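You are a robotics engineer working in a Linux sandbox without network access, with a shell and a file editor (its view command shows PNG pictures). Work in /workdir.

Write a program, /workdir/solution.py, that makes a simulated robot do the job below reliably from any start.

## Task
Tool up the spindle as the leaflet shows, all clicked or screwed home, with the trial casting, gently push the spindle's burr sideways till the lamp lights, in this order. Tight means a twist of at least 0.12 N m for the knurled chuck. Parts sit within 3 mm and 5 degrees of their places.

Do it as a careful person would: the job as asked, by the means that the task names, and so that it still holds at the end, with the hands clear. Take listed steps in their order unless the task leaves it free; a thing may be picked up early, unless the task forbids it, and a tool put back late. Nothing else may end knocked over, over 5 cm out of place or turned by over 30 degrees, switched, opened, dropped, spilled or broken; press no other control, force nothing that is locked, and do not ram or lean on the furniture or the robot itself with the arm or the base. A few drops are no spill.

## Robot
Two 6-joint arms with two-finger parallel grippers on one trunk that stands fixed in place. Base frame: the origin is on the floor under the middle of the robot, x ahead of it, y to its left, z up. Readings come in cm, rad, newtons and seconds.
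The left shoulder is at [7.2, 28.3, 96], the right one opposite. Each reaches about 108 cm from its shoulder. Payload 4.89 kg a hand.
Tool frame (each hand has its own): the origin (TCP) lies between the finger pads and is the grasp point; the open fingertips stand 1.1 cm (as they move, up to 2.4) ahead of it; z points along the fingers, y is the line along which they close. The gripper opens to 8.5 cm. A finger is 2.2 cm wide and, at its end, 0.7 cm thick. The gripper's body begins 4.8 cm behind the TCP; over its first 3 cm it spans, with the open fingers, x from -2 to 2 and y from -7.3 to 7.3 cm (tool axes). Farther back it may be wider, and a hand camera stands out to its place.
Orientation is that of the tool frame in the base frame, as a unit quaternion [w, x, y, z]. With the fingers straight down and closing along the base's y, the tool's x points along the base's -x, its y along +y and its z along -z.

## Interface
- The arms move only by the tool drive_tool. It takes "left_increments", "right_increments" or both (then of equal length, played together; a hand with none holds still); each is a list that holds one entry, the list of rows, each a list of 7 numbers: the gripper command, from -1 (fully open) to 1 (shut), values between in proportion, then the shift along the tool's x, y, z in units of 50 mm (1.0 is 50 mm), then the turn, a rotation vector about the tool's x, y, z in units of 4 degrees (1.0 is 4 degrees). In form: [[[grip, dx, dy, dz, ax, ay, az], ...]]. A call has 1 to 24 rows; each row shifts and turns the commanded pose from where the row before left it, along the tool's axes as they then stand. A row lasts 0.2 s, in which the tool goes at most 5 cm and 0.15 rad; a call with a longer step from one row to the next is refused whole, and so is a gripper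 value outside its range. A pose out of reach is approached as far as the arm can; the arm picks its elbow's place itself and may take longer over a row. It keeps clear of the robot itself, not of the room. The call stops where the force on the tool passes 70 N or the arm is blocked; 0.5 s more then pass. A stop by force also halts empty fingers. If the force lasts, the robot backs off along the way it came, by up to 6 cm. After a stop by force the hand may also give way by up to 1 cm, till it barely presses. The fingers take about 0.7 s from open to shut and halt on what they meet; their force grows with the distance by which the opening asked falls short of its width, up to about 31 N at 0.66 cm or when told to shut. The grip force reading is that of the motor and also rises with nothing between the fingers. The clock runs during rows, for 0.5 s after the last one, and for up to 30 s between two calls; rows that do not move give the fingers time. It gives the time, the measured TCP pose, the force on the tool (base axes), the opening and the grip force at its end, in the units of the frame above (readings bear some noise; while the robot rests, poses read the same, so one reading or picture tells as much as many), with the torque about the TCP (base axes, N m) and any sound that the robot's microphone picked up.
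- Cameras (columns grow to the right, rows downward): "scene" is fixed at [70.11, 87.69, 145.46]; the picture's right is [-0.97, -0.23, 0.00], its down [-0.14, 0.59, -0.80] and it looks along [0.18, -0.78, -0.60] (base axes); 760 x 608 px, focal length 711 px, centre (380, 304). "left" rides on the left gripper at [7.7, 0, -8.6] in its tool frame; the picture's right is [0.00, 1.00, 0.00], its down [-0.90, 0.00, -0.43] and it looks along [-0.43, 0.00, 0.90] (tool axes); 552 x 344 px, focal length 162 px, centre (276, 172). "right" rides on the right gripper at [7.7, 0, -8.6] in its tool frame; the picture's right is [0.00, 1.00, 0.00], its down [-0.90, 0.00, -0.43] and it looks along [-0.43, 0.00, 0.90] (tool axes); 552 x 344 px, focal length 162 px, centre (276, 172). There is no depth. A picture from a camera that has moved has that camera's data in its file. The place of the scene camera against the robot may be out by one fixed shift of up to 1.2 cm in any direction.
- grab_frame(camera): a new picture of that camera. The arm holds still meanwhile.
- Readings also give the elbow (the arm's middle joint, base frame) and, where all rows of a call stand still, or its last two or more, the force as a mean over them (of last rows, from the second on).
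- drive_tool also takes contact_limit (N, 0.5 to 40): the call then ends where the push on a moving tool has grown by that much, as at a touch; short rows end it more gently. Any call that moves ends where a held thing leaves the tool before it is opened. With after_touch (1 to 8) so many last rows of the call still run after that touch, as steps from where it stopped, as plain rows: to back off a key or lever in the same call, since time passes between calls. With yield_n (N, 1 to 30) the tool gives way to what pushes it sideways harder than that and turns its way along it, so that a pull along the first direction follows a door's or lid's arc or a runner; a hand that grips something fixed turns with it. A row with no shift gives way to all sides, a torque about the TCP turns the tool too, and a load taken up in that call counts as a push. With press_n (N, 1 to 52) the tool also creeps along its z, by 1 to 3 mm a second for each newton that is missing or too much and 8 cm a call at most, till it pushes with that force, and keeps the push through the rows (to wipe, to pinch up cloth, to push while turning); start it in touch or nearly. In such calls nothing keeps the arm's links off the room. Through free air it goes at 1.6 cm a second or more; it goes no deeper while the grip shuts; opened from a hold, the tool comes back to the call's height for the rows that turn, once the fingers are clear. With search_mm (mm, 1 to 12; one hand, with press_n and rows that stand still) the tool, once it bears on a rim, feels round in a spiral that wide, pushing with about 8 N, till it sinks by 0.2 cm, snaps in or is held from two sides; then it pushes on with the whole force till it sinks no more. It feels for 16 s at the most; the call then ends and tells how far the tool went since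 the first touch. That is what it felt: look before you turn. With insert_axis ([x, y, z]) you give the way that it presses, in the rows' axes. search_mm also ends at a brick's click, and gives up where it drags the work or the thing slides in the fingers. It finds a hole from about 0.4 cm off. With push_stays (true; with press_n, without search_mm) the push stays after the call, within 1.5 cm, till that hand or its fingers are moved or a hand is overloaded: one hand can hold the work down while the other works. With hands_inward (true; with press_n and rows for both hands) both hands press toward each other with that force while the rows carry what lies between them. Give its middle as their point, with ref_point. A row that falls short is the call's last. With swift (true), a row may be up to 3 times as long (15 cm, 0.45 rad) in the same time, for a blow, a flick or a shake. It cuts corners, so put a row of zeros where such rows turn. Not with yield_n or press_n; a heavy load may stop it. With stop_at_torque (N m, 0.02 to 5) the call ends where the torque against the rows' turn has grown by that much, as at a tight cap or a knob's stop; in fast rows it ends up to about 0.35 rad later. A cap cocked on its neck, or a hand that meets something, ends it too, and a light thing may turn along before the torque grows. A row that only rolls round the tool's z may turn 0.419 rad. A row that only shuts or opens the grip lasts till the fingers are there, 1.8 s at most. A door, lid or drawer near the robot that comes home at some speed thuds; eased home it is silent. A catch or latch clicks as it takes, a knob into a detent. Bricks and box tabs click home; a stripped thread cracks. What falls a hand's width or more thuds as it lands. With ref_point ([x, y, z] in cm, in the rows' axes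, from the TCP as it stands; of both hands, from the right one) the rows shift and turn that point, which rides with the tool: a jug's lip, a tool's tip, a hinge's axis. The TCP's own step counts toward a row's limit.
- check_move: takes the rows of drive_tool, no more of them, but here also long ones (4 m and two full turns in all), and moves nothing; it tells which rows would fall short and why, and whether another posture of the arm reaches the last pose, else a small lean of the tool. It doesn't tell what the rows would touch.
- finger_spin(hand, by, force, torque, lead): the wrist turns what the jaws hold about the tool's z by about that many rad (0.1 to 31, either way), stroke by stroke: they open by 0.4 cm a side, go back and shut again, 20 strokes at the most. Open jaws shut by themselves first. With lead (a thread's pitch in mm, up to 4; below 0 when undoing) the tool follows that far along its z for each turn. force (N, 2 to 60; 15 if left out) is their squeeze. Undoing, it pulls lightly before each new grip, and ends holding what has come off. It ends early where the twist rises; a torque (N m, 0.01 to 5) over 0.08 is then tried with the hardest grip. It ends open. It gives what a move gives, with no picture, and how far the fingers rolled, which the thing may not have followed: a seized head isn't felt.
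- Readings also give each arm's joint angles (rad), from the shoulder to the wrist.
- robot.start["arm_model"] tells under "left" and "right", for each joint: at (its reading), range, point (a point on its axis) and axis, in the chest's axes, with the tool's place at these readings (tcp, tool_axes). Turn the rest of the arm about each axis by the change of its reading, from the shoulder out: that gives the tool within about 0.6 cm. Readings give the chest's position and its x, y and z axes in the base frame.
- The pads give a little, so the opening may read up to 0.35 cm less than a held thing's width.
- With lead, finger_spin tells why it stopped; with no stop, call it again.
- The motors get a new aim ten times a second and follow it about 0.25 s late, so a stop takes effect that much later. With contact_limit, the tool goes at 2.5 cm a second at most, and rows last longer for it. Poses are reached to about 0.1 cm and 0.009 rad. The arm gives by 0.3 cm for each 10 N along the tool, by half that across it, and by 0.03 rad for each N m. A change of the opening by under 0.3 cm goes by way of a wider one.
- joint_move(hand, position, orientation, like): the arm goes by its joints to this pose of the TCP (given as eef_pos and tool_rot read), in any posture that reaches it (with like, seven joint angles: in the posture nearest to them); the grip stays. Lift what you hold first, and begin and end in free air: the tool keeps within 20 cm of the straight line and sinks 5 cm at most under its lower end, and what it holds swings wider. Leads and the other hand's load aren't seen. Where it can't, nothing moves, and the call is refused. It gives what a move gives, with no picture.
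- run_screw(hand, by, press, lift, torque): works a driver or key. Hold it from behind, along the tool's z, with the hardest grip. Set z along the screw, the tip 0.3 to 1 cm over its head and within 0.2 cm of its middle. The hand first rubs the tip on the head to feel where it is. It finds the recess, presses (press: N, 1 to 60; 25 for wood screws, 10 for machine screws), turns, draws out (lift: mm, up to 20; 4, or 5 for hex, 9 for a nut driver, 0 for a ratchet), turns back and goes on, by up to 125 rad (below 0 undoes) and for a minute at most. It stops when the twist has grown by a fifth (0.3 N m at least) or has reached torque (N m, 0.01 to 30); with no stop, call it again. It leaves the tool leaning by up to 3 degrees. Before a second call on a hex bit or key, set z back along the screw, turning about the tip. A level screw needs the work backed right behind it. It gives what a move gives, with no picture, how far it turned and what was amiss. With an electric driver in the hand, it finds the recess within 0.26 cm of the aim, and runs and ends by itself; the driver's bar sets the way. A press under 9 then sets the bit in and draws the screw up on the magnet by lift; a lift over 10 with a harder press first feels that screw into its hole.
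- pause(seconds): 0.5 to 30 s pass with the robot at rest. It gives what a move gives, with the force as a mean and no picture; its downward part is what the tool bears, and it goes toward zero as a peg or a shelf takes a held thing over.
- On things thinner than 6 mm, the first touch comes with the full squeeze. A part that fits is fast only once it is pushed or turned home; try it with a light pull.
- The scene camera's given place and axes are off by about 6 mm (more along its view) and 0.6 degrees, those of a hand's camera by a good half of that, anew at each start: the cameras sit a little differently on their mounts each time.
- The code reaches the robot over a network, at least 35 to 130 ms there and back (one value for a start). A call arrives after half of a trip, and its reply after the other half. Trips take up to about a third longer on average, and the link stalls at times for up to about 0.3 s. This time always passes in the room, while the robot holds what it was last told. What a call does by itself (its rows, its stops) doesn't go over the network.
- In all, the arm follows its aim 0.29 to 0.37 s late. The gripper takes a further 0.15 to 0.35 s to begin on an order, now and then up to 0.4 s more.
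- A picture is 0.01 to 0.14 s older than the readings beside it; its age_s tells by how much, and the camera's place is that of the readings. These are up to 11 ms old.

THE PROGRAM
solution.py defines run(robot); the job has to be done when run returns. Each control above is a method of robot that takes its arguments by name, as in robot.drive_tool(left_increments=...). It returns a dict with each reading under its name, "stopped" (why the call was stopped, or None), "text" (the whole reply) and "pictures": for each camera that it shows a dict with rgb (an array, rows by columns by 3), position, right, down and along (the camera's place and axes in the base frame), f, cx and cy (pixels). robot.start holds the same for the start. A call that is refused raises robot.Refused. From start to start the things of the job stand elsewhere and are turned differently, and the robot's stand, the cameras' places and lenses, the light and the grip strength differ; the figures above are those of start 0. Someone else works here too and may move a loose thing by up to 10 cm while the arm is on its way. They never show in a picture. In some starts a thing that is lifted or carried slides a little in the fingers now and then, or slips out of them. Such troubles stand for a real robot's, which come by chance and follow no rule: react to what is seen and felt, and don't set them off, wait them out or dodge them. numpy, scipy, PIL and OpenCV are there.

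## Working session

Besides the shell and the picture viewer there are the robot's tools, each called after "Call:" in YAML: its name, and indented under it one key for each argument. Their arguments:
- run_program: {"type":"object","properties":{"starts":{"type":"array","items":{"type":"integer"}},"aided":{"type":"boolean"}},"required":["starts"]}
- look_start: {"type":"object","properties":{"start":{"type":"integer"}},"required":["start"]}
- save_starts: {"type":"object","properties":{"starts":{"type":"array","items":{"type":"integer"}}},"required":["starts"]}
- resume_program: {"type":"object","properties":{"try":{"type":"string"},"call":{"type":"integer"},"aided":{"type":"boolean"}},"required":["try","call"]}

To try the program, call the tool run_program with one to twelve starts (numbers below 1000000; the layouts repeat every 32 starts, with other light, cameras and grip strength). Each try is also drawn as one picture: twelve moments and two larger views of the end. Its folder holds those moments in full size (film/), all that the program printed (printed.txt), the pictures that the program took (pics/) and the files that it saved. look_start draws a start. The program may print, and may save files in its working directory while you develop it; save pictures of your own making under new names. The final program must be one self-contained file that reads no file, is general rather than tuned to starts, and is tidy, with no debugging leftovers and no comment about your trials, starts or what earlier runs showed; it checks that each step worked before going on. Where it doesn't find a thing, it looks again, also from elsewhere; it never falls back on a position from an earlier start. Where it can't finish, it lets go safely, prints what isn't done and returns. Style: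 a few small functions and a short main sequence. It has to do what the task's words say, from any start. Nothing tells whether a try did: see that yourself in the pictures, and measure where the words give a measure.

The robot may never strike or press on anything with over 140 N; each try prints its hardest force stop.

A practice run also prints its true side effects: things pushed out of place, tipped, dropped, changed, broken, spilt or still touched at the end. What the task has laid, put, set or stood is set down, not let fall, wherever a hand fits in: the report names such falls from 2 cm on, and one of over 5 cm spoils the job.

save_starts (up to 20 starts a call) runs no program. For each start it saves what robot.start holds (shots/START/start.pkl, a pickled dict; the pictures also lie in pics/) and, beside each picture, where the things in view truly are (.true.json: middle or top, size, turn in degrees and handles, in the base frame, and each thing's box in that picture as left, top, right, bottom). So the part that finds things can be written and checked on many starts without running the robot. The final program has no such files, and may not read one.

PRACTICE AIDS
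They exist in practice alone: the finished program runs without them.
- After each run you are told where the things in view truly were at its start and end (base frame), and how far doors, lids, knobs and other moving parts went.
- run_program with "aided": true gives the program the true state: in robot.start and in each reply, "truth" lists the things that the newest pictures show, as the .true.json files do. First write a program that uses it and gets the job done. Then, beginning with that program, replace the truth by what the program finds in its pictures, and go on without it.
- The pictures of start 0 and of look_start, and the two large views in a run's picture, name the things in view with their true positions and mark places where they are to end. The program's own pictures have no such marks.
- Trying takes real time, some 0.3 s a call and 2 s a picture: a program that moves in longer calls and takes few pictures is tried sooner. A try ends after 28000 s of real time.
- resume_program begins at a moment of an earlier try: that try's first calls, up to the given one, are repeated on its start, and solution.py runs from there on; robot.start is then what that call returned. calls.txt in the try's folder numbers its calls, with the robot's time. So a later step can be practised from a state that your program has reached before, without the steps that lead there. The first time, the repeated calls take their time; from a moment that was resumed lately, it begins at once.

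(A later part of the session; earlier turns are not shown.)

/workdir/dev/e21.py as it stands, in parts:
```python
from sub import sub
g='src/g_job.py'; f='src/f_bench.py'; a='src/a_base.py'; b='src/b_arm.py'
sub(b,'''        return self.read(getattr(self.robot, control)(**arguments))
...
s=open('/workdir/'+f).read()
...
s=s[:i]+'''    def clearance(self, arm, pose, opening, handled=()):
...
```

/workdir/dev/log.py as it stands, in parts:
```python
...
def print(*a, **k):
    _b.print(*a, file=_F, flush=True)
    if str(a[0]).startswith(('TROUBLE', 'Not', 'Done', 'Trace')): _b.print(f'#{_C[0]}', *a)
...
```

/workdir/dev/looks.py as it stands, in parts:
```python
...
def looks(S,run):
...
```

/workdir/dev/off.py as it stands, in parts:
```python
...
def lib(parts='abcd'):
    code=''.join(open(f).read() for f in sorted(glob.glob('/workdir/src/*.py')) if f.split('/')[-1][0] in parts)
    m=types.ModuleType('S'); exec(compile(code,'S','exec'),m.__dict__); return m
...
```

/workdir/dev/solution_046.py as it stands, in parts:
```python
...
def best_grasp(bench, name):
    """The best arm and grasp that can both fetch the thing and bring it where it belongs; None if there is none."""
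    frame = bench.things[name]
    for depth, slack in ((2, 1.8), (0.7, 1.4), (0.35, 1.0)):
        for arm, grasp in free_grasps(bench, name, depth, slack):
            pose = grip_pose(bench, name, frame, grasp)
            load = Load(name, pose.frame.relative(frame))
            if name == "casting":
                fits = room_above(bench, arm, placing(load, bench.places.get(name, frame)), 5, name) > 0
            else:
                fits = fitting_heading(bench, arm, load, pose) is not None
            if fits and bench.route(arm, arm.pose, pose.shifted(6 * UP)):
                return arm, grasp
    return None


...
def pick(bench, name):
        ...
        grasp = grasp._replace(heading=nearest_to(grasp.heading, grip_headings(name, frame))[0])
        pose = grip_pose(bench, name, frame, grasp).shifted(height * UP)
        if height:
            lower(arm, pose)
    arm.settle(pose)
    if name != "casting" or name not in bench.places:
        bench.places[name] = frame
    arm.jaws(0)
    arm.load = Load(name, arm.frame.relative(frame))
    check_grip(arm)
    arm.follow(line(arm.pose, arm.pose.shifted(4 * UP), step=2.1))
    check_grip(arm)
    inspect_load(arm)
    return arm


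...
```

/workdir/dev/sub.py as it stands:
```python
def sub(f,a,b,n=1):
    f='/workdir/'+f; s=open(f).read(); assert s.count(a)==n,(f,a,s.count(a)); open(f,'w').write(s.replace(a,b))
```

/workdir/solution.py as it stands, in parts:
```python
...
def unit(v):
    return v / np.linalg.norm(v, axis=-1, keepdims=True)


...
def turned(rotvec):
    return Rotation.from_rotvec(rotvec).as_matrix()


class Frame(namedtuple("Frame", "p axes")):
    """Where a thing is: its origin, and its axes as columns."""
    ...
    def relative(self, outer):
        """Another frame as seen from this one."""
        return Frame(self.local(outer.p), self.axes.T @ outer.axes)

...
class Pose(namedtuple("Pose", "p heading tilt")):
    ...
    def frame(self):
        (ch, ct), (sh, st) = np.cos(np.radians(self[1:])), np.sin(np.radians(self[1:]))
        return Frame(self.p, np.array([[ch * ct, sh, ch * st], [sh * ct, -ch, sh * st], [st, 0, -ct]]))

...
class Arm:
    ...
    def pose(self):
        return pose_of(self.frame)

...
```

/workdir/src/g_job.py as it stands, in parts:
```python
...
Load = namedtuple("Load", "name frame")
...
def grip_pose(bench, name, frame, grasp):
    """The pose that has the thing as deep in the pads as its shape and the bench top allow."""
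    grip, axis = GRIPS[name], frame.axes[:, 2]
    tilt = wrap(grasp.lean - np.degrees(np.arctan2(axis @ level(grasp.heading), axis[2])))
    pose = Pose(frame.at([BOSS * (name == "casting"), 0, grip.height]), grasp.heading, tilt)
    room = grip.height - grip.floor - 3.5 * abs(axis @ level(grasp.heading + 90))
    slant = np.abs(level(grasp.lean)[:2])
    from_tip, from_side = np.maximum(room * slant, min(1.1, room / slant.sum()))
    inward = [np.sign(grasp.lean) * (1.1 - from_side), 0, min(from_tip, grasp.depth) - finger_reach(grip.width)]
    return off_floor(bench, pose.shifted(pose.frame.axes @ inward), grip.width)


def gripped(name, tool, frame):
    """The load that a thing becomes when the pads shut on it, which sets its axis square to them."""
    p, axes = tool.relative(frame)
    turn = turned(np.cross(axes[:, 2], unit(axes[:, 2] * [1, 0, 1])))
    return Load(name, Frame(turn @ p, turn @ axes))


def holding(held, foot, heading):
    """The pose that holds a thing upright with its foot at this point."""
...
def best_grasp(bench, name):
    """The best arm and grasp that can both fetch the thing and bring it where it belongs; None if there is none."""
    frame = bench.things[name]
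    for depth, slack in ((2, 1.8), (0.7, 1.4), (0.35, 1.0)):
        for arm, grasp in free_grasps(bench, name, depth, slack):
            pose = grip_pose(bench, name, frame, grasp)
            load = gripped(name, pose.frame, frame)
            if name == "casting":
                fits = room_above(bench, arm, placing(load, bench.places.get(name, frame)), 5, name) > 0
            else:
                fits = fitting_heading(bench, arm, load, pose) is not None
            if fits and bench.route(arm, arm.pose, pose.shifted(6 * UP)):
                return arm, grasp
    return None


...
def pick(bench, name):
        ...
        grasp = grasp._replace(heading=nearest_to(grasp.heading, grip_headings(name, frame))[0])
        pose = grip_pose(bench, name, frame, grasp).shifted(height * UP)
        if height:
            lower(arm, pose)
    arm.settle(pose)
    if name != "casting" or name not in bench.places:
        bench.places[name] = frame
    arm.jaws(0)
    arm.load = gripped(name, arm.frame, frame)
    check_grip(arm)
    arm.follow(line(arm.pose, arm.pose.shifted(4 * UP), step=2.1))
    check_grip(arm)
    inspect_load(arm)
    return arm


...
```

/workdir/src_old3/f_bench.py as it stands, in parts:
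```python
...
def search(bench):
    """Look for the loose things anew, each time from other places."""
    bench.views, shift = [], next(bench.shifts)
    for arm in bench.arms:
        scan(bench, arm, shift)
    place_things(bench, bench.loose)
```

```bash
cd /workdir && grep  '^locate casting' runs/048_start10/log.txt runs/048_start3/log.txt | cut -c1-200; ls runs/048_start10/pics | tail -12; cat dev/show.py dev/looks.py
```

```text
runs/048_start10/log.txt:locate casting 0.65 [74.73 39.95 74.  ] [0. 0. 1.] true [74.8, 40.0, 76.3] 0
runs/048_start10/log.txt:locate casting 0.78 [83.48 35.67 74.  ] [0. 0. 1.] true [83.5, 35.7, 76.3] 0
runs/048_start10/log.txt:locate casting 0.7 [89.72 11.4  75.28] [ 0.02 -0.02  1.  ] true [89.8, 11.4, 77.6] 2
runs/048_start10/log.txt:locate casting 0.27 [62.41 30.67 74.  ] [0. 0. 1.] true [62.5, 30.3, 77.2] 13
runs/048_start10/log.txt:locate casting 0.34 [61.8  31.18 74.  ] [0. 0. 1.] true [62.5, 30.3, 77.2] 13
runs/048_start10/log.txt:locate casting 0.28 [62.5  30.41 74.  ] [0. 0. 1.] true [62.5, 30.3, 77.2] 13
runs/048_start10/log.txt:locate casting 0 None None true [62.5, 30.3, 77.2] 13
runs/048_start10/log.txt:locate casting 0.23 [61.97 30.95 74.  ] [0. 0. 1.] true [62.5, 30.3, 77.2] 13
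runs/048_start10/log.txt:locate casting 0.21 [62.49 30.64 74.  ] [0. 0. 1.] true [62.5, 30.3, 77.2] 13
runs/048_start10/log.txt:locate casting 0.34 [63.11 29.58 75.79] [-0.13  0.17  0.98] true [62.5, 30.3, 77.2] 13
runs/048_start10/log.txt:locate casting 0 None None true [62.5, 30.3, 77.2] 13
runs/048_start10/log.txt:locate casting 0.22 [62.46 30.63 74.  ] [0. 0. 1.] true [62.5, 30.3, 77.2] 13
runs/048_start10/log.txt:locate casting 0.23 [62.4  30.57 74.  ] [0. 0. 1.] true [62.5, 30.3, 77.2] 13
runs/048_start3/log.txt:locate casting 0.87 [86.53 23.71 74.  ] [0. 0. 1.] true [86.5, 23.7, 76.3] 0
runs/048_start3/log.txt:locate casting 0 None None true [67.9, -14.0, 77.3] 13
runs/048_start3/log.txt:locate casting 0.87 [ 68.3  -14.07  75.14] [-0.2   0.05  0.98] true [67.9, -14.0, 77.3] 13
runs/048_start3/log.txt:locate casting 0.66 [86.85 13.53 75.49] [0.13 0.13 0.98] true [87.1, 13.8, 77.8] 10
runs/048_start3/log.txt:locate casting 0.88 [87.17 19.22 74.  ] [0. 0. 1.] true [87.1, 19.2, 76.3] 0
453_right.json
453_right.png
455_right.json
455_right.png
459_left.json
459_left.png
461_left.json
461_left.png
464_left.json
464_left.png
466_left.json
466_left.png
from off import *
run=sys.argv[1]; ims=[]
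for n in sys.argv[2:]:
    f=glob.glob(f'/workdir/runs/{run}/pics/{int(n):03d}_*.png')[0]; im=np.array(Image.open(f).convert('RGB')); j=json.load(open(f[:-4]+'.json'))
    cv2.putText(im,f"{n} {np.round(j['position'],1)} {np.round(j['along'],2)}",(4,16),0,0.5,(255,255,0),1); ims.append(im)
sheet(ims,3)
"offline access to the looks of a run"
from off import *
def looks(S,run):
    L=pickle.load(open(run+'/looks.pkl','rb'))
    files=[f for f in sorted(glob.glob(run+'/pics/*.png')) if not f.split('/')[-1].startswith('000') and 'scene' not in f]
    pos={f:np.array(json.load(open(f[:-4]+'.json'))['position']) for f in files}
    st=pickle.load(open('/workdir/shots/0/start.pkl','rb')); rob=types.SimpleNamespace(start=st); i=0
    for l in L:
        j=next((j for j in range(i,len(files)) if np.linalg.norm(pos[files[j]]-l['position'])<0.02),None)
        if j is None: l['file']=None; continue
        i=j+1; l['file']=files[j]
    def view(l):
        a=S.Arm(rob,l['side']); a.frame=S.Frame(*l['frame']); a.opening=l['opening']; a.mount=l['mount']; a.bench_colour=l['colour']
        a.spindle=l['spindle'] and S.Frame(*l['spindle']); a.load=l['load'] and S.Load(l['load'][0],S.Frame(*l['load'][1]))
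        p=load(l['file']); v=S.View(a,p); v.raw=p['rgb']; v.file=l['file']; return v
    for l in L: l['view']=(lambda l=l:view(l))
    return [l for l in L if l['file']]
N=dict(boot='rubber boot',ring='clamp ring',chuck='knurled chuck',burr='round burr',casting='trial casting',spindle='test spindle')
H=dict(boot=1.6,ring=0.55,chuck=1.58,burr=2.37,casting=2.3,spindle=5.45)
np.set_printoptions(precision=2,suppress=True,linewidth=200)
```

```bash
cd /workdir && python - <<'E'
import glob,re,collections
rows=collections.defaultdict(list)
tot=collections.Counter(); sl=collections.Counter()
for f in sorted(glob.glob('runs/*/log.txt')):
    run=f.split('/')[1]; n=int(run[:3]); st=int(run.split('start')[1])
    cur=None; s=''
    for l in open(f):
        m=re.search(r'grasp (\w+) (left|right)',l)
        if m: cur=m.group(1); tot[cur]+=1; s+=cur[:2]+' '
        if 'left the tool' in l and l.startswith('  #'): sl[cur]+=1; s+='* '
    if s: rows[st].append((n,s))
for st in sorted(rows):
    if any('*' in s for _,s in rows[st]): print(st,[(n,s.count('*'),len(s.split())-s.count('*')) for n,s in rows[st]])
print(tot,sl)
print([ (st,sum(len(s.split()) for _,s in rows[st])) for st in sorted(rows) if not any('*' in s for _,s in rows[st])])
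E
```

```text
2 [(27, 0, 4), (28, 1, 5)]
3 [(48, 1, 4)]
21 [(28, 0, 6), (48, 2, 4)]
24 [(27, 1, 5), (28, 2, 5), (30, 1, 1), (31, 0, 1), (32, 0, 4), (33, 0, 4), (34, 0, 1), (39, 0, 6)]
29 [(27, 1, 6), (39, 0, 5)]
42 [(35, 1, 5), (39, 0, 6), (44, 0, 1)]
46 [(35, 3, 8), (39, 2, 8)]
49 [(35, 1, 4), (36, 0, 1), (37, 1, 1), (38, 0, 2), (39, 0, 5)]
86 [(39, 1, 7)]
90 [(39, 1, 6)]
95 [(39, 2, 7)]
104 [(47, 2, 10), (48, 3, 6)]
Counter({'casting': 65, 'chuck': 61, 'boot': 45, 'ring': 45, 'burr': 41}) Counter({'casting': 13, 'chuck': 6, 'burr': 4, 'boot': 2, 'ring': 1})
[(5, 5), (9, 12), (10, 3), (15, 11), (16, 5), (20, 10), (27, 5), (34, 5), (35, 5), (39, 6), (40, 5), (43, 5), (44, 5), (52, 5), (56, 5), (61, 5), (83, 6), (87, 5), (92, 5), (94, 6)]
```

```bash
cd /workdir && grep -B8 'left the tool' runs/048_start21/log.txt runs/048_start3/log.txt | grep -v 'locate' | cut -c1-250
```

```text
runs/048_start21/log.txt-  #64 fit casting share 0.86 err [-0.04 -0.07  0.  ] tilt est 0.0 true 0
runs/048_start21/log.txt-  #65 t139.2 l drive5 conta=4 p[76.58 40.55 78.59] h27 t0 F[ 0.5 -0.8 -0.4] w5.92  
runs/048_start21/log.txt-  #66 fit casting share 0.84 err [-0.06 -0.06  0.  ] tilt est 0.0 true 0
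runs/048_start21/log.txt-  #69 t143.9 l drive2  p[76.65 40.41 82.05] h27 t0 F[ 0.4 -0.3 -7.2] w4.11 foot [-0.46 26.95  4.03] 
runs/048_start21/log.txt-  #70 look: held casting true-spindle [-0.5 26.9  6.3] tilt 0 in tool [ 0.12 -4.97  1.76]
runs/048_start21/log.txt-  #70 fit casting share 0.81 err [-0.06 -0.02  0.03] tilt est 0.2 true 0
runs/048_start21/log.txt-  #70 fit casting share 0.88 err [-0.04 -0.02  0.07] tilt est 1.5 true 0
runs/048_start21/log.txt-Done pick 0 4.11
runs/048_start21/log.txt:  #71 t147.5 l drive24  p[82.71 33.99 83.53] h59 t-0 F[-0.4  0.2 -0.6] w0.0 foot [ 3.55 18.71  5.5 ] stopped in row 12 (left hand): the held thing left the tool; the commanded pose is now the measured one
runs/048_start21/log.txt:TROUBLE the left arm did not arrive (stopped in row 12 (left hand): the held thing left the tool; the commanded pose i
--
runs/048_start21/log.txt-  #102 fit casting share 0.91 err [-0.02 -0.05  0.  ] tilt est 0.0 true 0
runs/048_start21/log.txt-  #103 t221.8 l drive5 conta=4 p[78.88 37.93 78.59] h38 t-0 F[-0.1  0.6 -0.2] w5.9  
runs/048_start21/log.txt-  #104 fit casting share 0.82 err [-0.01 -0.09  0.  ] tilt est 0.0 true 0
runs/048_start21/log.txt-  #107 t226.2 l drive2  p[78.98 38.03 81.93] h38 t-0 F[ 1.4 -0.1 -5.7] w4.05 foot [ 0.99 23.98  3.79] 
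runs/048_start21/log.txt-  #108 look: held casting true-spindle [ 1.  24.   6.1] tilt 1 in tool [ 0.1  -4.98  1.78]
runs/048_start21/log.txt-  #108 fit casting share 0.75 err [-0.1  -0.04 -0.01] tilt est 0.6 true 1
runs/048_start21/log.txt-  #108 fit casting share 0.91 err [-0.07 -0.08  0.  ] tilt est 2.1 true 1
runs/048_start21/log.txt-Done pick 1 4.05
runs/048_start21/log.txt:  #109 t232.6 l drive24  p[73.62 31.92 84.46] h116 t0 F[ 0.1 -0.7 -0.7] w0.0 foot [-5.8  11.81  6.36] stopped in row 20 (left hand): the held thing left the tool; the commanded pose is now the measured one
runs/048_start21/log.txt:TROUBLE the left arm did not arrive (stopped in row 20 (left hand): the held thing left the tool; the commanded pose i
--
runs/048_start3/log.txt-  #170 fit casting share 0.82 err [ 0.02  0.06 -0.05] tilt est 10.5 true 10
runs/048_start3/log.txt-  #171 t381.9 l drive5 conta=4 p[90.73 17.33 79.78] h-47 t1 F[-0.3  0.1  0.1] w5.89  
runs/048_start3/log.txt-  #172 fit casting share 0.76 err [-0.    0.03 -0.05] tilt est 10.5 true 10
runs/048_start3/log.txt-  #175 t386.9 l drive2  p[90.71 17.34 83.27] h-47 t0 F[ 0.6  0.7 -6.7] w3.97 foot [ 7.35 16.17  4.19] 
runs/048_start3/log.txt-  #176 look: held casting true-spindle [ 6.8 16.4  6.1] tilt 12 in tool [-0.56  4.91  3.09]
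runs/048_start3/log.txt-  #176 fit casting share 0.12 err [ 0.18 -0.3   0.39] tilt est 0.8 true 12
runs/048_start3/log.txt-  #176 fit casting share 0.88 err [-0.11  0.12 -0.32] tilt est 10.9 true 12
runs/048_start3/log.txt-Done pick 2 3.97
runs/048_start3/log.txt:  #177 t389.9 l drive8  p[91.44 25.35 83.26] h-57 t-10 F[0.4 1.2 0.5] w0.04 foot [ 6.58 25.72  3.76] stopped in row 8 (left hand): the held thing left the tool; the commanded pose is now the measured one
runs/048_start3/log.txt:TROUBLE the left arm did not arrive (stopped in row 8 (left hand): the held thing left the tool; the commanded pose is
```

```bash
cd /workdir && for r in 104 3 10; do grep -B6 'Done pick [12]' runs/048_start$r/log.txt | grep -v 'locate\|drive5' | cut -c1-200; done; cd dev; python - <<'E'
from looks import *
S=lib('abcdefg'); L=looks(S,'/workdir/runs/048_start10')
print([(l['call'],l['file'][-14:]) for l in L if 143<l['call']<200])
E
```

```text
  #106 fit casting share 0.89 err [ 0.08 -0.13  0.02] tilt est 9.6 true 10
  #109 t238.3 l drive2  p[82.18 18.05 84.79] h-29 t1 F[-0.1  0.  -6.8] w4.05 foot [ 9.76 14.83  6.07] 
  #110 look: held casting true-spindle [ 9.1 14.7  8.2] tilt 8 in tool [-0.6  -4.99  2.61]
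  #110 fit casting share 0.15 err [ 0.72 -0.34  0.17] tilt est 0.4 true 8
  #110 fit casting share 0.75 err [ 0.04  0.03 -0.17] tilt est 8.6 true 8
Done pick 1 4.05
--
  #145 fit casting share 0.49 err [0.25 0.17 0.43] tilt est 6.2 true 6
  #148 t342.0 l drive2  p[86.19  9.4  83.71] h37 t-5 F[ 0.  -0.3 -6.3] w4.06 foot [13.97 -2.82  5.5 ] 
  #149 look: held casting true-spindle [13.8 -2.9  7.1] tilt 5 in tool [-0.29  4.99  2.68]
  #149 fit casting share 0.36 err [0.47 0.25 0.69] tilt est 4.9 true 5
  #149 fit casting share 0.91 err [0.08 0.03 0.09] tilt est 5.4 true 5
Done pick 2 4.06
  #133 fit casting share 0.65 err [ 0.06 -0.05  0.09] tilt est 12.0 true 13
  #136 t294.3 l drive2  p[ 66.41 -18.72  83.08] h-15 t12 F[-0.1  0.8 -6.8] w4.0 foot [-11.58 -12.21   5.03] 
  #137 look: held casting true-spindle [-12. -12.   7.] tilt 13 in tool [-0.09 -4.99  2.06]
  #137 fit casting share 0.43 err [ 0.19 -0.09  0.28] tilt est 11.9 true 13
  #137 fit casting share 0.81 err [ 0.05  0.05 -0.03] tilt est 11.9 true 13
Done pick 1 4.0
--
  #172 fit casting share 0.76 err [-0.    0.03 -0.05] tilt est 10.5 true 10
  #175 t386.9 l drive2  p[90.71 17.34 83.27] h-47 t0 F[ 0.6  0.7 -6.7] w3.97 foot [ 7.35 16.17  4.19] 
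  #176 look: held casting true-spindle [ 6.8 16.4  6.1] tilt 12 in tool [-0.56  4.91  3.09]
  #176 fit casting share 0.12 err [ 0.18 -0.3   0.39] tilt est 0.8 true 12
  #176 fit casting share 0.88 err [-0.11  0.12 -0.32] tilt est 10.9 true 12
Done pick 2 3.97
  #139 fit casting share 0.88 err [-0.01 -0.13 -0.02] tilt est 1.9 true 2
  #142 t326.2 l drive2  p[85.37  8.88 83.39] h-61 t-2 F[ 0.3 -0.3 -7. ] w4.08 foot [14.7  -6.54  5.24] 
  #143 look: held casting true-spindle [14.7 -6.6  7.4] tilt 2 in tool [-0.08 -5.03  1.95]
  #143 fit casting share 0.74 err [ 0.07 -0.09  0.14] tilt est 2.0 true 2
  #143 fit casting share 0.90 err [-0.01 -0.09  0.1 ] tilt est 3.4 true 2
Done pick 1 4.08
[(153, '/183_right.png'), (155, '/185_right.png'), (157, '/187_right.png'), (159, '/189_right.png'), (161, '/191_right.png'), (165, 's/196_left.png'), (167, 's/198_left.png'), (170, 's/201_left.png'), (172, 's/204_left.png'), (181, '/214_right.png'), (183, '/216_right.png'), (185, '/218_right.png'), (187, '/220_right.png'), (189, '/222_right.png'), (192, 's/226_left.png'), (194, 's/228_left.png'), (196, 's/230_left.png'), (199, 's/233_left.png')]
```

```bash
cd /workdir/dev && python show.py 048_start10 196 198 201 204 230 233
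```

```text
(no output)
```

View /workdir/dev/v.png

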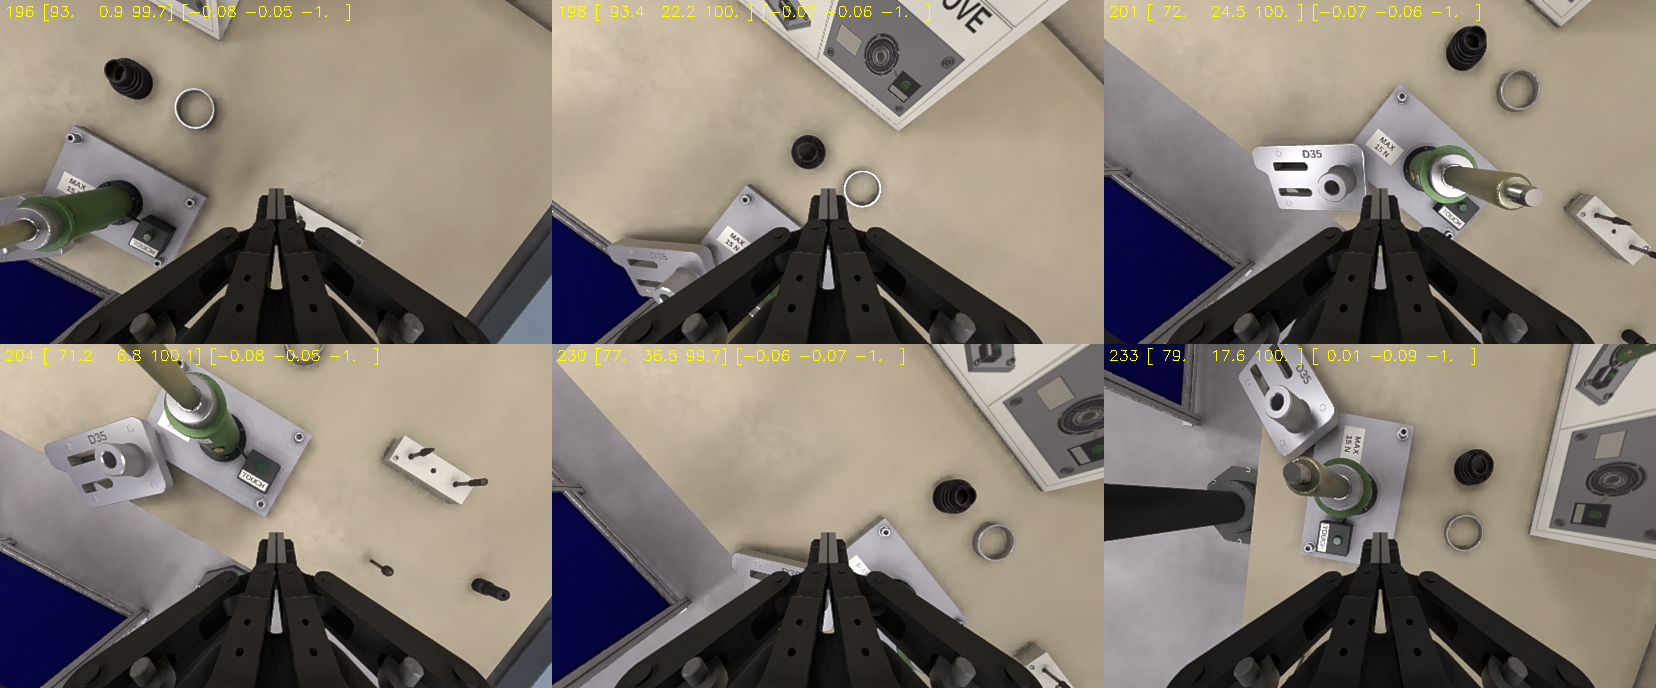

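```bash
cd /workdir && python - <<'E'
import sys; sys.path.insert(0,'dev')
from sub import sub
sub('src/g_job.py','grip.floor - 3.5 * abs(axis','grip.floor - 2 * abs(axis')
sub('src/g_job.py','''def gripped(name, tool, frame):
    """The load that a thing becomes when the pads shut on it, which sets its axis square to them."""
    p, axes = tool.relative(frame)
    turn = turned(np.cross(axes[:, 2], unit(axes[:, 2] * [1, 0, 1])))
    return Load(name, Frame(turn @ p, turn @ axes))


''','')
sub('src/g_job.py','load = gripped(name, pose.frame, frame)','load = Load(name, pose.frame.relative(frame))')
sub('src/g_job.py','arm.load = gripped(name, arm.frame, frame)','arm.load = Load(name, arm.frame.relative(frame))')
E
cat src/*.py > solution.py; diff dev/solution_046.py solution.py; cd dev; time python fake.py 0 5 2>&1 | tail; python -m pyflakes ../solution.py; awk 'length>120' ../solution.py
```

```text
185a186,188
> Links = namedtuple("Links", "elbow end inner outer roll excess")
> 
> 
205a209,210
>         # Wherever the arm stands, it must be able to move on: near a limit, that limit gives way a little.
>         self.allowed_excess = max(self.links(self.frame).excess + 1, 0)
218c223
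<         """The elbow, the forearm's end, the wrist's two joints and the hand's roll; None if out of reach."""
---
>         """The elbow, the forearm's end, the wrist's two joints, the hand's roll and the excess over the limits."""
229,230c234,235
<         if abs(z @ across) > 0.9 or not 30 < span < self.UPPER + self.FORE - 0.8 or abs(roll) > self.ROLL_LIMIT:
<             return None
---
>         stretch = span - (self.UPPER + self.FORE - 0.8)
>         excess = max(abs(roll) - self.ROLL_LIMIT, 3 * stretch, 30 - span, 100 * (abs(z @ across) - 0.9))
233,234c238,239
<         elbow = self.base + along * way + np.sqrt(self.UPPER ** 2 - along ** 2) * np.cross(way, across)
<         return elbow, end, inner, outer, roll
---
>         elbow = self.base + along * way + np.sqrt(max(self.UPPER ** 2 - along ** 2, 0)) * np.cross(way, across)
>         return Links(elbow, end, inner, outer, roll, excess)
238,239c243
<         rolls = [links[-1] for links in (self.links(start.frame), self.links(goal.frame)) if links] or [0]
<         return abs(rolls[0] - rolls[-1])
---
>         return abs(self.links(start.frame).roll - self.links(goal.frame).roll)
244c248
<         return [pose, *takewhile(lambda pose: self.links(pose.frame), raised)][-1]
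---
>         return [pose, *takewhile(lambda pose: self.links(pose.frame).excess < self.allowed_excess, raised)][-1]
486c490
< LEANS = {"block": (), "casting": (), "boot": (115, 180), "ring": (20,), "chuck": (98, 180), "burr": (50, 83)}
---
> LEANS = {"block": (), "casting": (12,), "boot": (115, 180), "ring": (20,), "chuck": (98, 180), "burr": (50, 83)}
506c510,511
<     return frame.at(np.vstack([solid.points for solid in SOLIDS[name]]))
---
>     pieces = map(corners, BULK[name]) if name == "casting" else (solid.points for solid in SOLIDS[name])
>     return frame.at(np.vstack(list(pieces)))
509,510c514,515
< def toppled(name, point):
<     """Ways in which the part may lie or lean on a level face, with its middle over this point of it."""
---
> def toppled(name, rough):
>     """Ways in which the thing may lie or lean on a level face, with its middle over this rough place."""
512c517
<         axes = turned(np.radians(lean) * level(heading))
---
>         axes = turned(np.radians(lean) * level(heading)) @ rough.axes
515c520
<             yield Frame(point - MIDDLE[name] * axes[:, 2] * [1, 1, 0] - lowest * UP, axes)
---
>             yield Frame(rough.p - MIDDLE[name] * axes[:, 2] * [1, 1, 0] - lowest * UP, axes)
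528c533
<             tried = [refined(name, near, frame, LYING) for frame in toppled(name, rough.p)]
---
>             tried = [refined(name, near, frame, LYING) for frame in toppled(name, rough)]
532c537,538
<                     if frame.axes[2, 2] < 0.97 and shape(name, frame)[:, 2].min() > BENCH_TOP - 0.3:
---
>                     leaning = frame.axes[2, 2] < 0.97 or name == "casting"
>                     if leaning and shape(name, frame)[:, 2].min() > BENCH_TOP - 0.3:
577,578c583,584
<         links = arm.links(tool)
<         if links is None:
---
>         elbow, end, inner, outer, _, excess = arm.links(tool)
>         if excess > arm.allowed_excess:
580d585
<         elbow, end, inner, outer, _ = links
760c765,766
<     room, slant = grip.height - grip.floor, np.abs(level(grasp.lean)[:2])
---
>     room = grip.height - grip.floor - 2 * abs(axis @ level(grasp.heading + 90))
>     slant = np.abs(level(grasp.lean)[:2])
1144c1150
<         if np.linalg.norm(shift) < 2.5 and turn[0, 0] > 0.96 and turn[2, 2] > 0.96:
---
>         if np.linalg.norm(shift) < 2.5 and turn[0, 0] > 0.96 and turn[2, 2] > 0.995:
0 934 10.6 ['boot r20/45/2', 'ring r30/45/2', 'chuck l-30/45/2', 'burr l10/10/2', 'casting l263/0/2'] ok
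5 1014 14.2 ['boot r30/45/2', 'ring r0/37/2', 'chuck r0/45/2', 'burr l-40/10/2', 'casting l40/0/2'] ok
real	0m25.917s
user	0m25.923s
sys	0m0.168s
python3.13: No module named pyflakes
```

Call:
run_program:
  starts: [112,113,114,115,116,117,118,119,120,121,122,123]

```text
start 112: the program ran to its end; ended at 623 s after 251 calls; force stops 0; side effects: none; picture: runs/049_start112/film.png
truly, at the start (base frame, cm): rubber boot middle [69.1, -28.9, 75.6], turned -58.0 degrees; clamp ring middle [88.4, -11.7, 74.5], turned 30.0 degrees; knurled chuck middle [99.7, -35.3, 75.6], turned -66.0 degrees; round burr middle [92.1, 1.4, 76.4], turned 139.0 degrees; trial casting middle [73.4, 26.0, 76.3], turned 92.0 degrees; test spindle middle [75.0, -2.0, 79.4], turned -90.0 degrees; test spindle nose middle [75.0, -2.0, 88.5], turned to 0.0 degrees (shut -4.0, open 4.0); leaflet middle [94.6, 32.5, 87.3], turned -79.0 degrees
truly, at the end (base frame, cm): rubber boot middle [75.0, -2.0, 85.5], turned -28.0 degrees; clamp ring middle [75.0, -2.0, 84.5], turned 40.0 degrees; knurled chuck middle [75.0, -2.0, 93.5], turned -21.0 degrees; round burr middle [75.0, -2.0, 95.7], turned 37.0 degrees; trial casting middle [73.5, 25.8, 76.3], turned 91.0 degrees; test spindle middle [75.0, -2.0, 79.4], turned -90.0 degrees
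truly, parts that move: test spindle nose turns from -4 (shut) to 4 (open) degrees: 0 at the start, -0.5 to 0.2 on the way, 0 at the end; test spindle gimbal turns from -4 (shut) to 4 (open) degrees: 0 at the start, -0.5 to 1 on the way, 1 at the end

start 113: the program ran to its end; ended at 531 s after 214 calls; force stops 0; side effects: none; picture: runs/049_start113/film.png
truly, at the start (base frame, cm): rubber boot middle [64.9, -23.6, 75.6], turned 155.0 degrees; clamp ring middle [68.8, -10.0, 74.5], turned -87.0 degrees; knurled chuck middle [94.3, -25.6, 75.6], turned -116.0 degrees; round burr middle [84.8, -33.2, 76.4], turned -135.0 degrees; trial casting middle [70.3, 37.4, 76.3], turned -118.0 degrees; test spindle middle [75.0, 8.0, 79.4], turned -90.0 degrees; test spindle nose middle [75.0, 8.0, 88.5], turned to 0.0 degrees (shut -4.0, open 4.0); test spindle gimbal middle [75.0, 8.0, 84.6], turned to 0.0 degrees (shut -4.0, open 4.0)
truly, at the end (base frame, cm): rubber boot middle [75.0, 8.0, 85.5], turned -175.0 degrees; clamp ring middle [75.0, 8.0, 84.5], turned -67.0 degrees; knurled chuck middle [75.0, 8.0, 93.5], turned -83.0 degrees; round burr middle [75.0, 8.0, 95.7], turned -94.0 degrees; trial casting middle [70.3, 37.9, 76.3], turned -118.0 degrees; test spindle middle [75.0, 8.0, 79.4], turned -90.0 degrees
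truly, parts that move: test spindle nose turns from -4 (shut) to 4 (open) degrees: 0 at the start, -0.3 to 0.3 on the way, -0 at the end; test spindle gimbal turns from -4 (shut) to 4 (open) degrees: 0 at the start, -0.4 to 1.2 on the way, -0 at the end

start 114: the program ran to its end; ended at 554 s after 217 calls; force stops 0; side effects: none; picture: runs/049_start114/film.png
truly, at the start (base frame, cm): rubber boot middle [79.8, -13.1, 75.6], turned -38.0 degrees; clamp ring middle [73.7, -23.3, 74.5], turned -64.0 degrees; knurled chuck middle [85.2, -38.5, 75.6], turned 45.0 degrees; round burr middle [91.5, -0.4, 76.4], turned 109.0 degrees; trial casting middle [80.2, 35.0, 76.3], turned 94.0 degrees; test spindle middle [75.0, 3.0, 79.4], turned -90.0 degrees; test spindle nose middle [75.0, 3.0, 88.5], turned to 0.0 degrees (shut -4.0, open 4.0); test spindle gimbal middle [75.0, 3.0, 84.6], turned to 0.0 degrees (shut -4.0, open 4.0)
truly, at the end (base frame, cm): rubber boot middle [75.0, 3.0, 85.5], turned -39.0 degrees; clamp ring middle [75.0, 3.0, 84.5], turned -33.0 degrees; knurled chuck middle [75.0, 3.0, 93.5], turned 87.0 degrees; round burr middle [75.0, 3.0, 95.7], turned 129.0 degrees; trial casting middle [80.2, 35.0, 76.3], turned 94.0 degrees; test spindle middle [75.0, 3.0, 79.4], turned -90.0 degrees
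truly, parts that move: test spindle nose turns from -4 (shut) to 4 (open) degrees: 0 at the start, -0.3 to 0.3 on the way, 0 at the end; test spindle gimbal turns from -4 (shut) to 4 (open) degrees: 0 at the start, -0.4 to 1.1 on the way, -0 at the end

start 115: the program ran to its end; ended at 640 s after 256 calls; force stops 0; side effects: none; picture: runs/049_start115/film.png
truly, at the start (base frame, cm): rubber boot middle [78.4, -16.2, 75.6], turned 47.0 degrees; clamp ring middle [93.6, 1.9, 74.5], turned -20.0 degrees; knurled chuck middle [96.5, -6.3, 75.6], turned -96.0 degrees; round burr middle [76.7, -25.2, 76.4], turned 85.0 degrees; trial casting middle [76.0, 39.1, 76.3], turned 154.0 degrees; test spindle middle [75.0, 13.0, 79.4], turned -90.0 degrees; test spindle nose middle [75.0, 13.0, 88.5], turned to 0.0 degrees (shut -4.0, open 4.0); barrel burr middle [86.5, -20.0, 76.8], turned -90.0 degrees; tapered burr middle [86.5, -12.0, 76.9], turned -90.0 degrees
truly, at the end (base frame, cm): rubber boot middle [75.0, 13.0, 85.5], turned 48.0 degrees; clamp ring middle [75.0, 13.0, 84.5], turned -20.0 degrees; knurled chuck middle [75.0, 13.0, 93.5], turned -63.0 degrees; round burr middle [75.0, 13.0, 95.7], turned 114.0 degrees; trial casting middle [76.0, 39.0, 76.3], turned 153.0 degrees; test spindle middle [75.0, 13.0, 79.4], turned -90.0 degrees
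truly, parts that move: test spindle nose turns from -4 (shut) to 4 (open) degrees: 0 at the start, -0.2 to 0.3 on the way, 0 at the end; test spindle gimbal turns from -4 (shut) to 4 (open) degrees: 0 at the start, 0 to 1 on the way, 1 at the end

start 116: the program ran to its end; ended at 557 s after 218 calls; force stops 0; side effects: none; picture: runs/049_start116/film.png
truly, at the start (base frame, cm): rubber boot middle [96.0, -6.9, 75.6], turned 32.0 degrees; clamp ring middle [82.8, -22.1, 74.5], turned -60.0 degrees; knurled chuck middle [91.4, -36.1, 75.6], turned -5.0 degrees; round burr middle [75.1, -11.4, 76.4], turned -80.0 degrees; trial casting middle [90.8, 31.3, 76.3], turned 67.0 degrees; test spindle middle [85.0, 8.0, 79.4], turned -90.0 degrees; test spindle nose middle [85.0, 8.0, 88.5], turned to 0.0 degrees (shut -4.0, open 4.0); test spindle gimbal middle [85.0, 8.0, 84.6], turned to 0.0 degrees (shut -4.0, open 4.0)
truly, at the end (base frame, cm): rubber boot middle [85.0, 8.0, 85.5], turned 34.0 degrees; clamp ring middle [85.0, 8.0, 84.5], turned -30.0 degrees; knurled chuck middle [85.0, 8.0, 93.5], turned 36.0 degrees; round burr middle [85.0, 8.0, 95.7], turned -80.0 degrees; trial casting middle [91.0, 31.3, 76.3], turned 67.0 degrees; test spindle middle [85.0, 8.0, 79.4], turned -90.0 degrees
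truly, parts that move: test spindle nose turns from -4 (shut) to 4 (open) degrees: 0 at the start, -0.3 to 0.3 on the way, -0 at the end; test spindle gimbal turns from -4 (shut) to 4 (open) degrees: 0 at the start, -0.2 to 1.1 on the way, -0 at the end

start 117: the program ran to its end; ended at 688 s after 277 calls; force stops 0; side effects: none; picture: runs/049_start117/film.png
truly, at the start (base frame, cm): rubber boot middle [78.1, -14.4, 75.6], turned 108.0 degrees; clamp ring middle [91.2, 7.2, 74.5], turned -25.0 degrees; knurled chuck middle [72.9, -0.8, 75.6], turned -141.0 degrees; round burr middle [83.6, 3.3, 76.4], turned 8.0 degrees; trial casting middle [74.3, 45.0, 76.3], turned -63.0 degrees; test spindle middle [75.0, 18.0, 79.4], turned -90.0 degrees; test spindle nose middle [75.0, 18.0, 88.5], turned to 0.0 degrees (shut -4.0, open 4.0); test spindle gimbal middle [75.0, 18.0, 84.6], turned to 0.0 degrees (shut -4.0, open 4.0); barrel burr middle [86.5, -15.0, 76.8], turned -90.0 degrees; tapered burr middle [86.5, -7.0, 76.9], turned -90.0 degrees
truly, at the end (base frame, cm): rubber boot middle [75.0, 18.0, 85.5], turned 137.0 degrees; clamp ring middle [75.0, 18.0, 84.5], turned -21.0 degrees; knurled chuck middle [75.0, 18.0, 93.5], turned -119.0 degrees; round burr middle [75.0, 18.0, 95.7], turned 8.0 degrees; trial casting middle [73.6, 43.1, 76.3], turned -55.0 degrees; test spindle middle [75.0, 18.0, 79.4], turned -90.0 degrees
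truly, parts that move: test spindle nose turns from -4 (shut) to 4 (open) degrees: 0 at the start, -0.2 to 0.3 on the way, -0 at the end; test spindle gimbal turns from -4 (shut) to 4 (open) degrees: 0 at the start, -0.3 to 1.1 on the way, -0.1 at the end

start 118: the program ran to its end; ended at 642 s after 257 calls; force stops 0; side effects: none; picture: runs/049_start118/film.png
truly, at the start (base frame, cm): rubber boot middle [88.3, 2.8, 75.6], turned -146.0 degrees; clamp ring middle [89.0, -14.2, 74.5], turned -104.0 degrees; knurled chuck middle [81.1, -18.7, 75.6], turned 54.0 degrees; round burr middle [77.2, -27.1, 76.4], turned 88.0 degrees; trial casting middle [73.1, 24.4, 76.3], turned 128.0 degrees; test spindle middle [75.0, -2.0, 79.4], turned -90.0 degrees; test spindle nose middle [75.0, -2.0, 88.5], turned to 0.0 degrees (shut -4.0, open 4.0); tapered burr middle [86.5, -27.0, 76.9], turned -90.0 degrees; barrel burr middle [86.5, -35.0, 76.8], turned -90.0 degrees; test spindle gimbal middle [75.0, -2.0, 84.6], turned to 0.0 degrees (shut -4.0, open 4.0)
truly, at the end (base frame, cm): rubber boot middle [75.0, -2.0, 85.5], turned -155.0 degrees; clamp ring middle [75.0, -2.0, 84.5], turned -83.0 degrees; knurled chuck middle [75.0, -2.0, 93.5], turned 76.0 degrees; round burr middle [75.0, -2.0, 95.7], turned 108.0 degrees; trial casting middle [72.8, 24.2, 76.3], turned 128.0 degrees; test spindle middle [75.0, -2.0, 79.4], turned -90.0 degrees
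truly, parts that move: test spindle nose turns from -4 (shut) to 4 (open) degrees: 0 at the start, -0.2 to 0.3 on the way, 0 at the end; test spindle gimbal turns from -4 (shut) to 4 (open) degrees: 0 at the start, -0.5 to 1.1 on the way, -0.1 at the end

start 119: the program ran to its end; ended at 520 s after 213 calls; force stops 0; side effects: none; picture: runs/049_start119/film.png
truly, at the start (base frame, cm): rubber boot middle [73.7, -12.1, 75.6], turned -35.0 degrees; clamp ring middle [88.7, 7.1, 74.5], turned 80.0 degrees; knurled chuck middle [89.5, -7.9, 75.6], turned 28.0 degrees; round burr middle [65.4, -9.0, 76.4], turned 140.0 degrees; trial casting middle [76.0, 37.7, 76.3], turned -129.0 degrees; test spindle middle [75.0, 13.0, 79.4], turned -90.0 degrees; test spindle nose middle [75.0, 13.0, 88.5], turned to 0.0 degrees (shut -4.0, open 4.0)
truly, at the end (base frame, cm): rubber boot middle [75.0, 13.0, 85.5], turned -36.0 degrees; clamp ring middle [75.0, 13.0, 84.5], turned 100.0 degrees; knurled chuck middle [75.0, 13.0, 93.5], turned 41.0 degrees; round burr middle [75.0, 13.0, 95.7], turned 140.0 degrees; trial casting middle [76.0, 37.7, 76.3], turned -129.0 degrees; test spindle middle [75.0, 13.0, 79.4], turned -90.0 degrees
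truly, parts that move: test spindle nose turns from -4 (shut) to 4 (open) degrees: 0 at the start, -0.2 to 0.3 on the way, 0 at the end; test spindle gimbal turns from -4 (shut) to 4 (open) degrees: 0 at the start, -0.4 to 0.3 on the way, -0 at the end

start 120: the program ran to its end; ended at 777 s after 332 calls; force stops 0; side effects: none; picture: runs/049_start120/film.png
truly, at the start (base frame, cm): rubber boot middle [98.0, -18.7, 75.6], turned 20.0 degrees; clamp ring middle [73.2, -12.1, 74.5], turned -121.0 degrees; knurled chuck middle [91.1, -8.7, 75.6], turned 67.0 degrees; round burr middle [76.9, -25.9, 76.4], turned 29.0 degrees; trial casting middle [95.0, 4.4, 76.3], turned 46.0 degrees; test spindle middle [75.0, 8.0, 79.4], turned -90.0 degrees; test spindle nose middle [75.0, 8.0, 88.5], turned to 0.0 degrees (shut -4.0, open 4.0); test spindle gimbal middle [75.0, 8.0, 84.6], turned to 0.0 degrees (shut -4.0, open 4.0)
truly, at the end (base frame, cm): rubber boot middle [75.0, 8.0, 85.5], turned 20.0 degrees; clamp ring middle [75.0, 8.0, 84.5], turned -101.0 degrees; knurled chuck middle [75.0, 8.0, 93.5], turned 80.0 degrees; round burr middle [75.0, 8.0, 95.7], turned -130.0 degrees; trial casting middle [94.9, 4.4, 76.3], turned 46.0 degrees; test spindle middle [75.0, 8.0, 79.4], turned -90.0 degrees
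truly, parts that move: test spindle nose turns from -4 (shut) to 4 (open) degrees: 0 at the start, -0.3 to 0.2 on the way, -0 at the end; test spindle gimbal turns from -4 (shut) to 4 (open) degrees: 0 at the start, -0.7 to 1.1 on the way, -0.1 at the end

start 121: the program ran to its end; ended at 558 s after 217 calls; force stops 0; side effects: none; picture: runs/049_start121/film.png
truly, at the start (base frame, cm): rubber boot middle [98.3, -16.2, 75.6], turned -170.0 degrees; clamp ring middle [77.2, -28.9, 74.5], turned -37.0 degrees; knurled chuck middle [90.8, -6.7, 75.6], turned -118.0 degrees; round burr middle [66.6, -19.8, 76.4], turned 108.0 degrees; trial casting middle [83.0, 22.7, 76.3], turned 63.0 degrees; test spindle middle [75.0, -2.0, 79.4], turned -90.0 degrees; test spindle nose middle [75.0, -2.0, 88.5], turned to 0.0 degrees (shut -4.0, open 4.0); tapered burr middle [86.5, -27.0, 76.9], turned -90.0 degrees; barrel burr middle [86.5, -35.0, 76.8], turned -90.0 degrees
truly, at the end (base frame, cm): rubber boot middle [75.0, -2.0, 85.5], turned -170.0 degrees; clamp ring middle [75.0, -2.0, 84.5], turned -7.0 degrees; knurled chuck middle [75.0, -2.0, 93.5], turned -88.0 degrees; round burr middle [75.0, -2.0, 95.7], turned 127.0 degrees; trial casting middle [82.9, 22.6, 76.3], turned 63.0 degrees; test spindle middle [75.0, -2.0, 79.4], turned -90.0 degrees
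truly, parts that move: test spindle nose turns from -4 (shut) to 4 (open) degrees: 0 at the start, -0.4 to 0.3 on the way, -0 at the end; test spindle gimbal turns from -4 (shut) to 4 (open) degrees: 0 at the start, -0.3 to 0.3 on the way, -0 at the end

start 122: the program ran to its end; ended at 564 s after 218 calls; force stops 0; side effects: none; picture: runs/049_start122/film.png
truly, at the start (base frame, cm): rubber boot middle [81.0, -11.9, 75.6], turned -142.0 degrees; clamp ring middle [93.0, -1.5, 74.5], turned 91.0 degrees; knurled chuck middle [86.5, -30.2, 75.6], turned 48.0 degrees; round burr middle [93.8, 5.5, 76.4], turned -169.0 degrees; trial casting middle [86.8, 33.1, 76.3], turned -26.0 degrees; test spindle middle [80.0, 8.0, 79.4], turned -90.0 degrees; test spindle nose middle [80.0, 8.0, 88.5], turned to 0.0 degrees (shut -4.0, open 4.0); test spindle gimbal middle [80.0, 8.0, 84.6], turned to 0.0 degrees (shut -4.0, open 4.0)
truly, at the end (base frame, cm): rubber boot middle [80.0, 8.0, 85.5], turned -121.0 degrees; clamp ring middle [80.0, 8.0, 84.5], turned 110.0 degrees; knurled chuck middle [80.0, 8.0, 93.5], turned 84.0 degrees; round burr middle [80.0, 8.0, 95.7], turned -169.0 degrees; trial casting middle [87.0, 33.1, 76.3], turned -27.0 degrees; test spindle middle [80.0, 8.0, 79.4], turned -90.0 degrees
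truly, parts that move: test spindle nose turns from -4 (shut) to 4 (open) degrees: 0 at the start, -0.3 to 0.3 on the way, 0 at the end; test spindle gimbal turns from -4 (shut) to 4 (open) degrees: 0 at the start, -0.4 to 1.1 on the way, -0.1 at the end

start 123: the program ran to its end; ended at 652 s after 248 calls; force stops 0; side effects: none; picture: runs/049_start123/film.png
truly, at the start (base frame, cm): rubber boot middle [66.9, -6.6, 75.6], turned -158.0 degrees; clamp ring middle [93.3, 0.7, 74.5], turned 53.0 degrees; knurled chuck middle [79.3, -21.2, 75.6], turned 103.0 degrees; round burr middle [100.8, -2.5, 76.4], turned -72.0 degrees; trial casting middle [83.1, 36.3, 76.3], turned -37.0 degrees; test spindle middle [75.0, 13.0, 79.4], turned -90.0 degrees; test spindle nose middle [75.0, 13.0, 88.5], turned to 0.0 degrees (shut -4.0, open 4.0)
truly, at the end (base frame, cm): rubber boot middle [75.0, 13.0, 85.5], turned -129.0 degrees; clamp ring middle [75.0, 13.0, 84.5], turned 73.0 degrees; knurled chuck middle [75.0, 13.0, 93.5], turned 150.0 degrees; round burr middle [75.0, 13.0, 95.7], turned -42.0 degrees; trial casting middle [83.1, 36.4, 76.3], turned -37.0 degrees; test spindle middle [75.0, 13.0, 79.4], turned -90.0 degrees
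truly, parts that move: test spindle nose turns from -4 (shut) to 4 (open) degrees: 0 at the start, -0.2 to 0.3 on the way, -0 at the end; test spindle gimbal turns from -4 (shut) to 4 (open) degrees: 0 at the start, -0.2 to 0.4 on the way, -0 at the end
```

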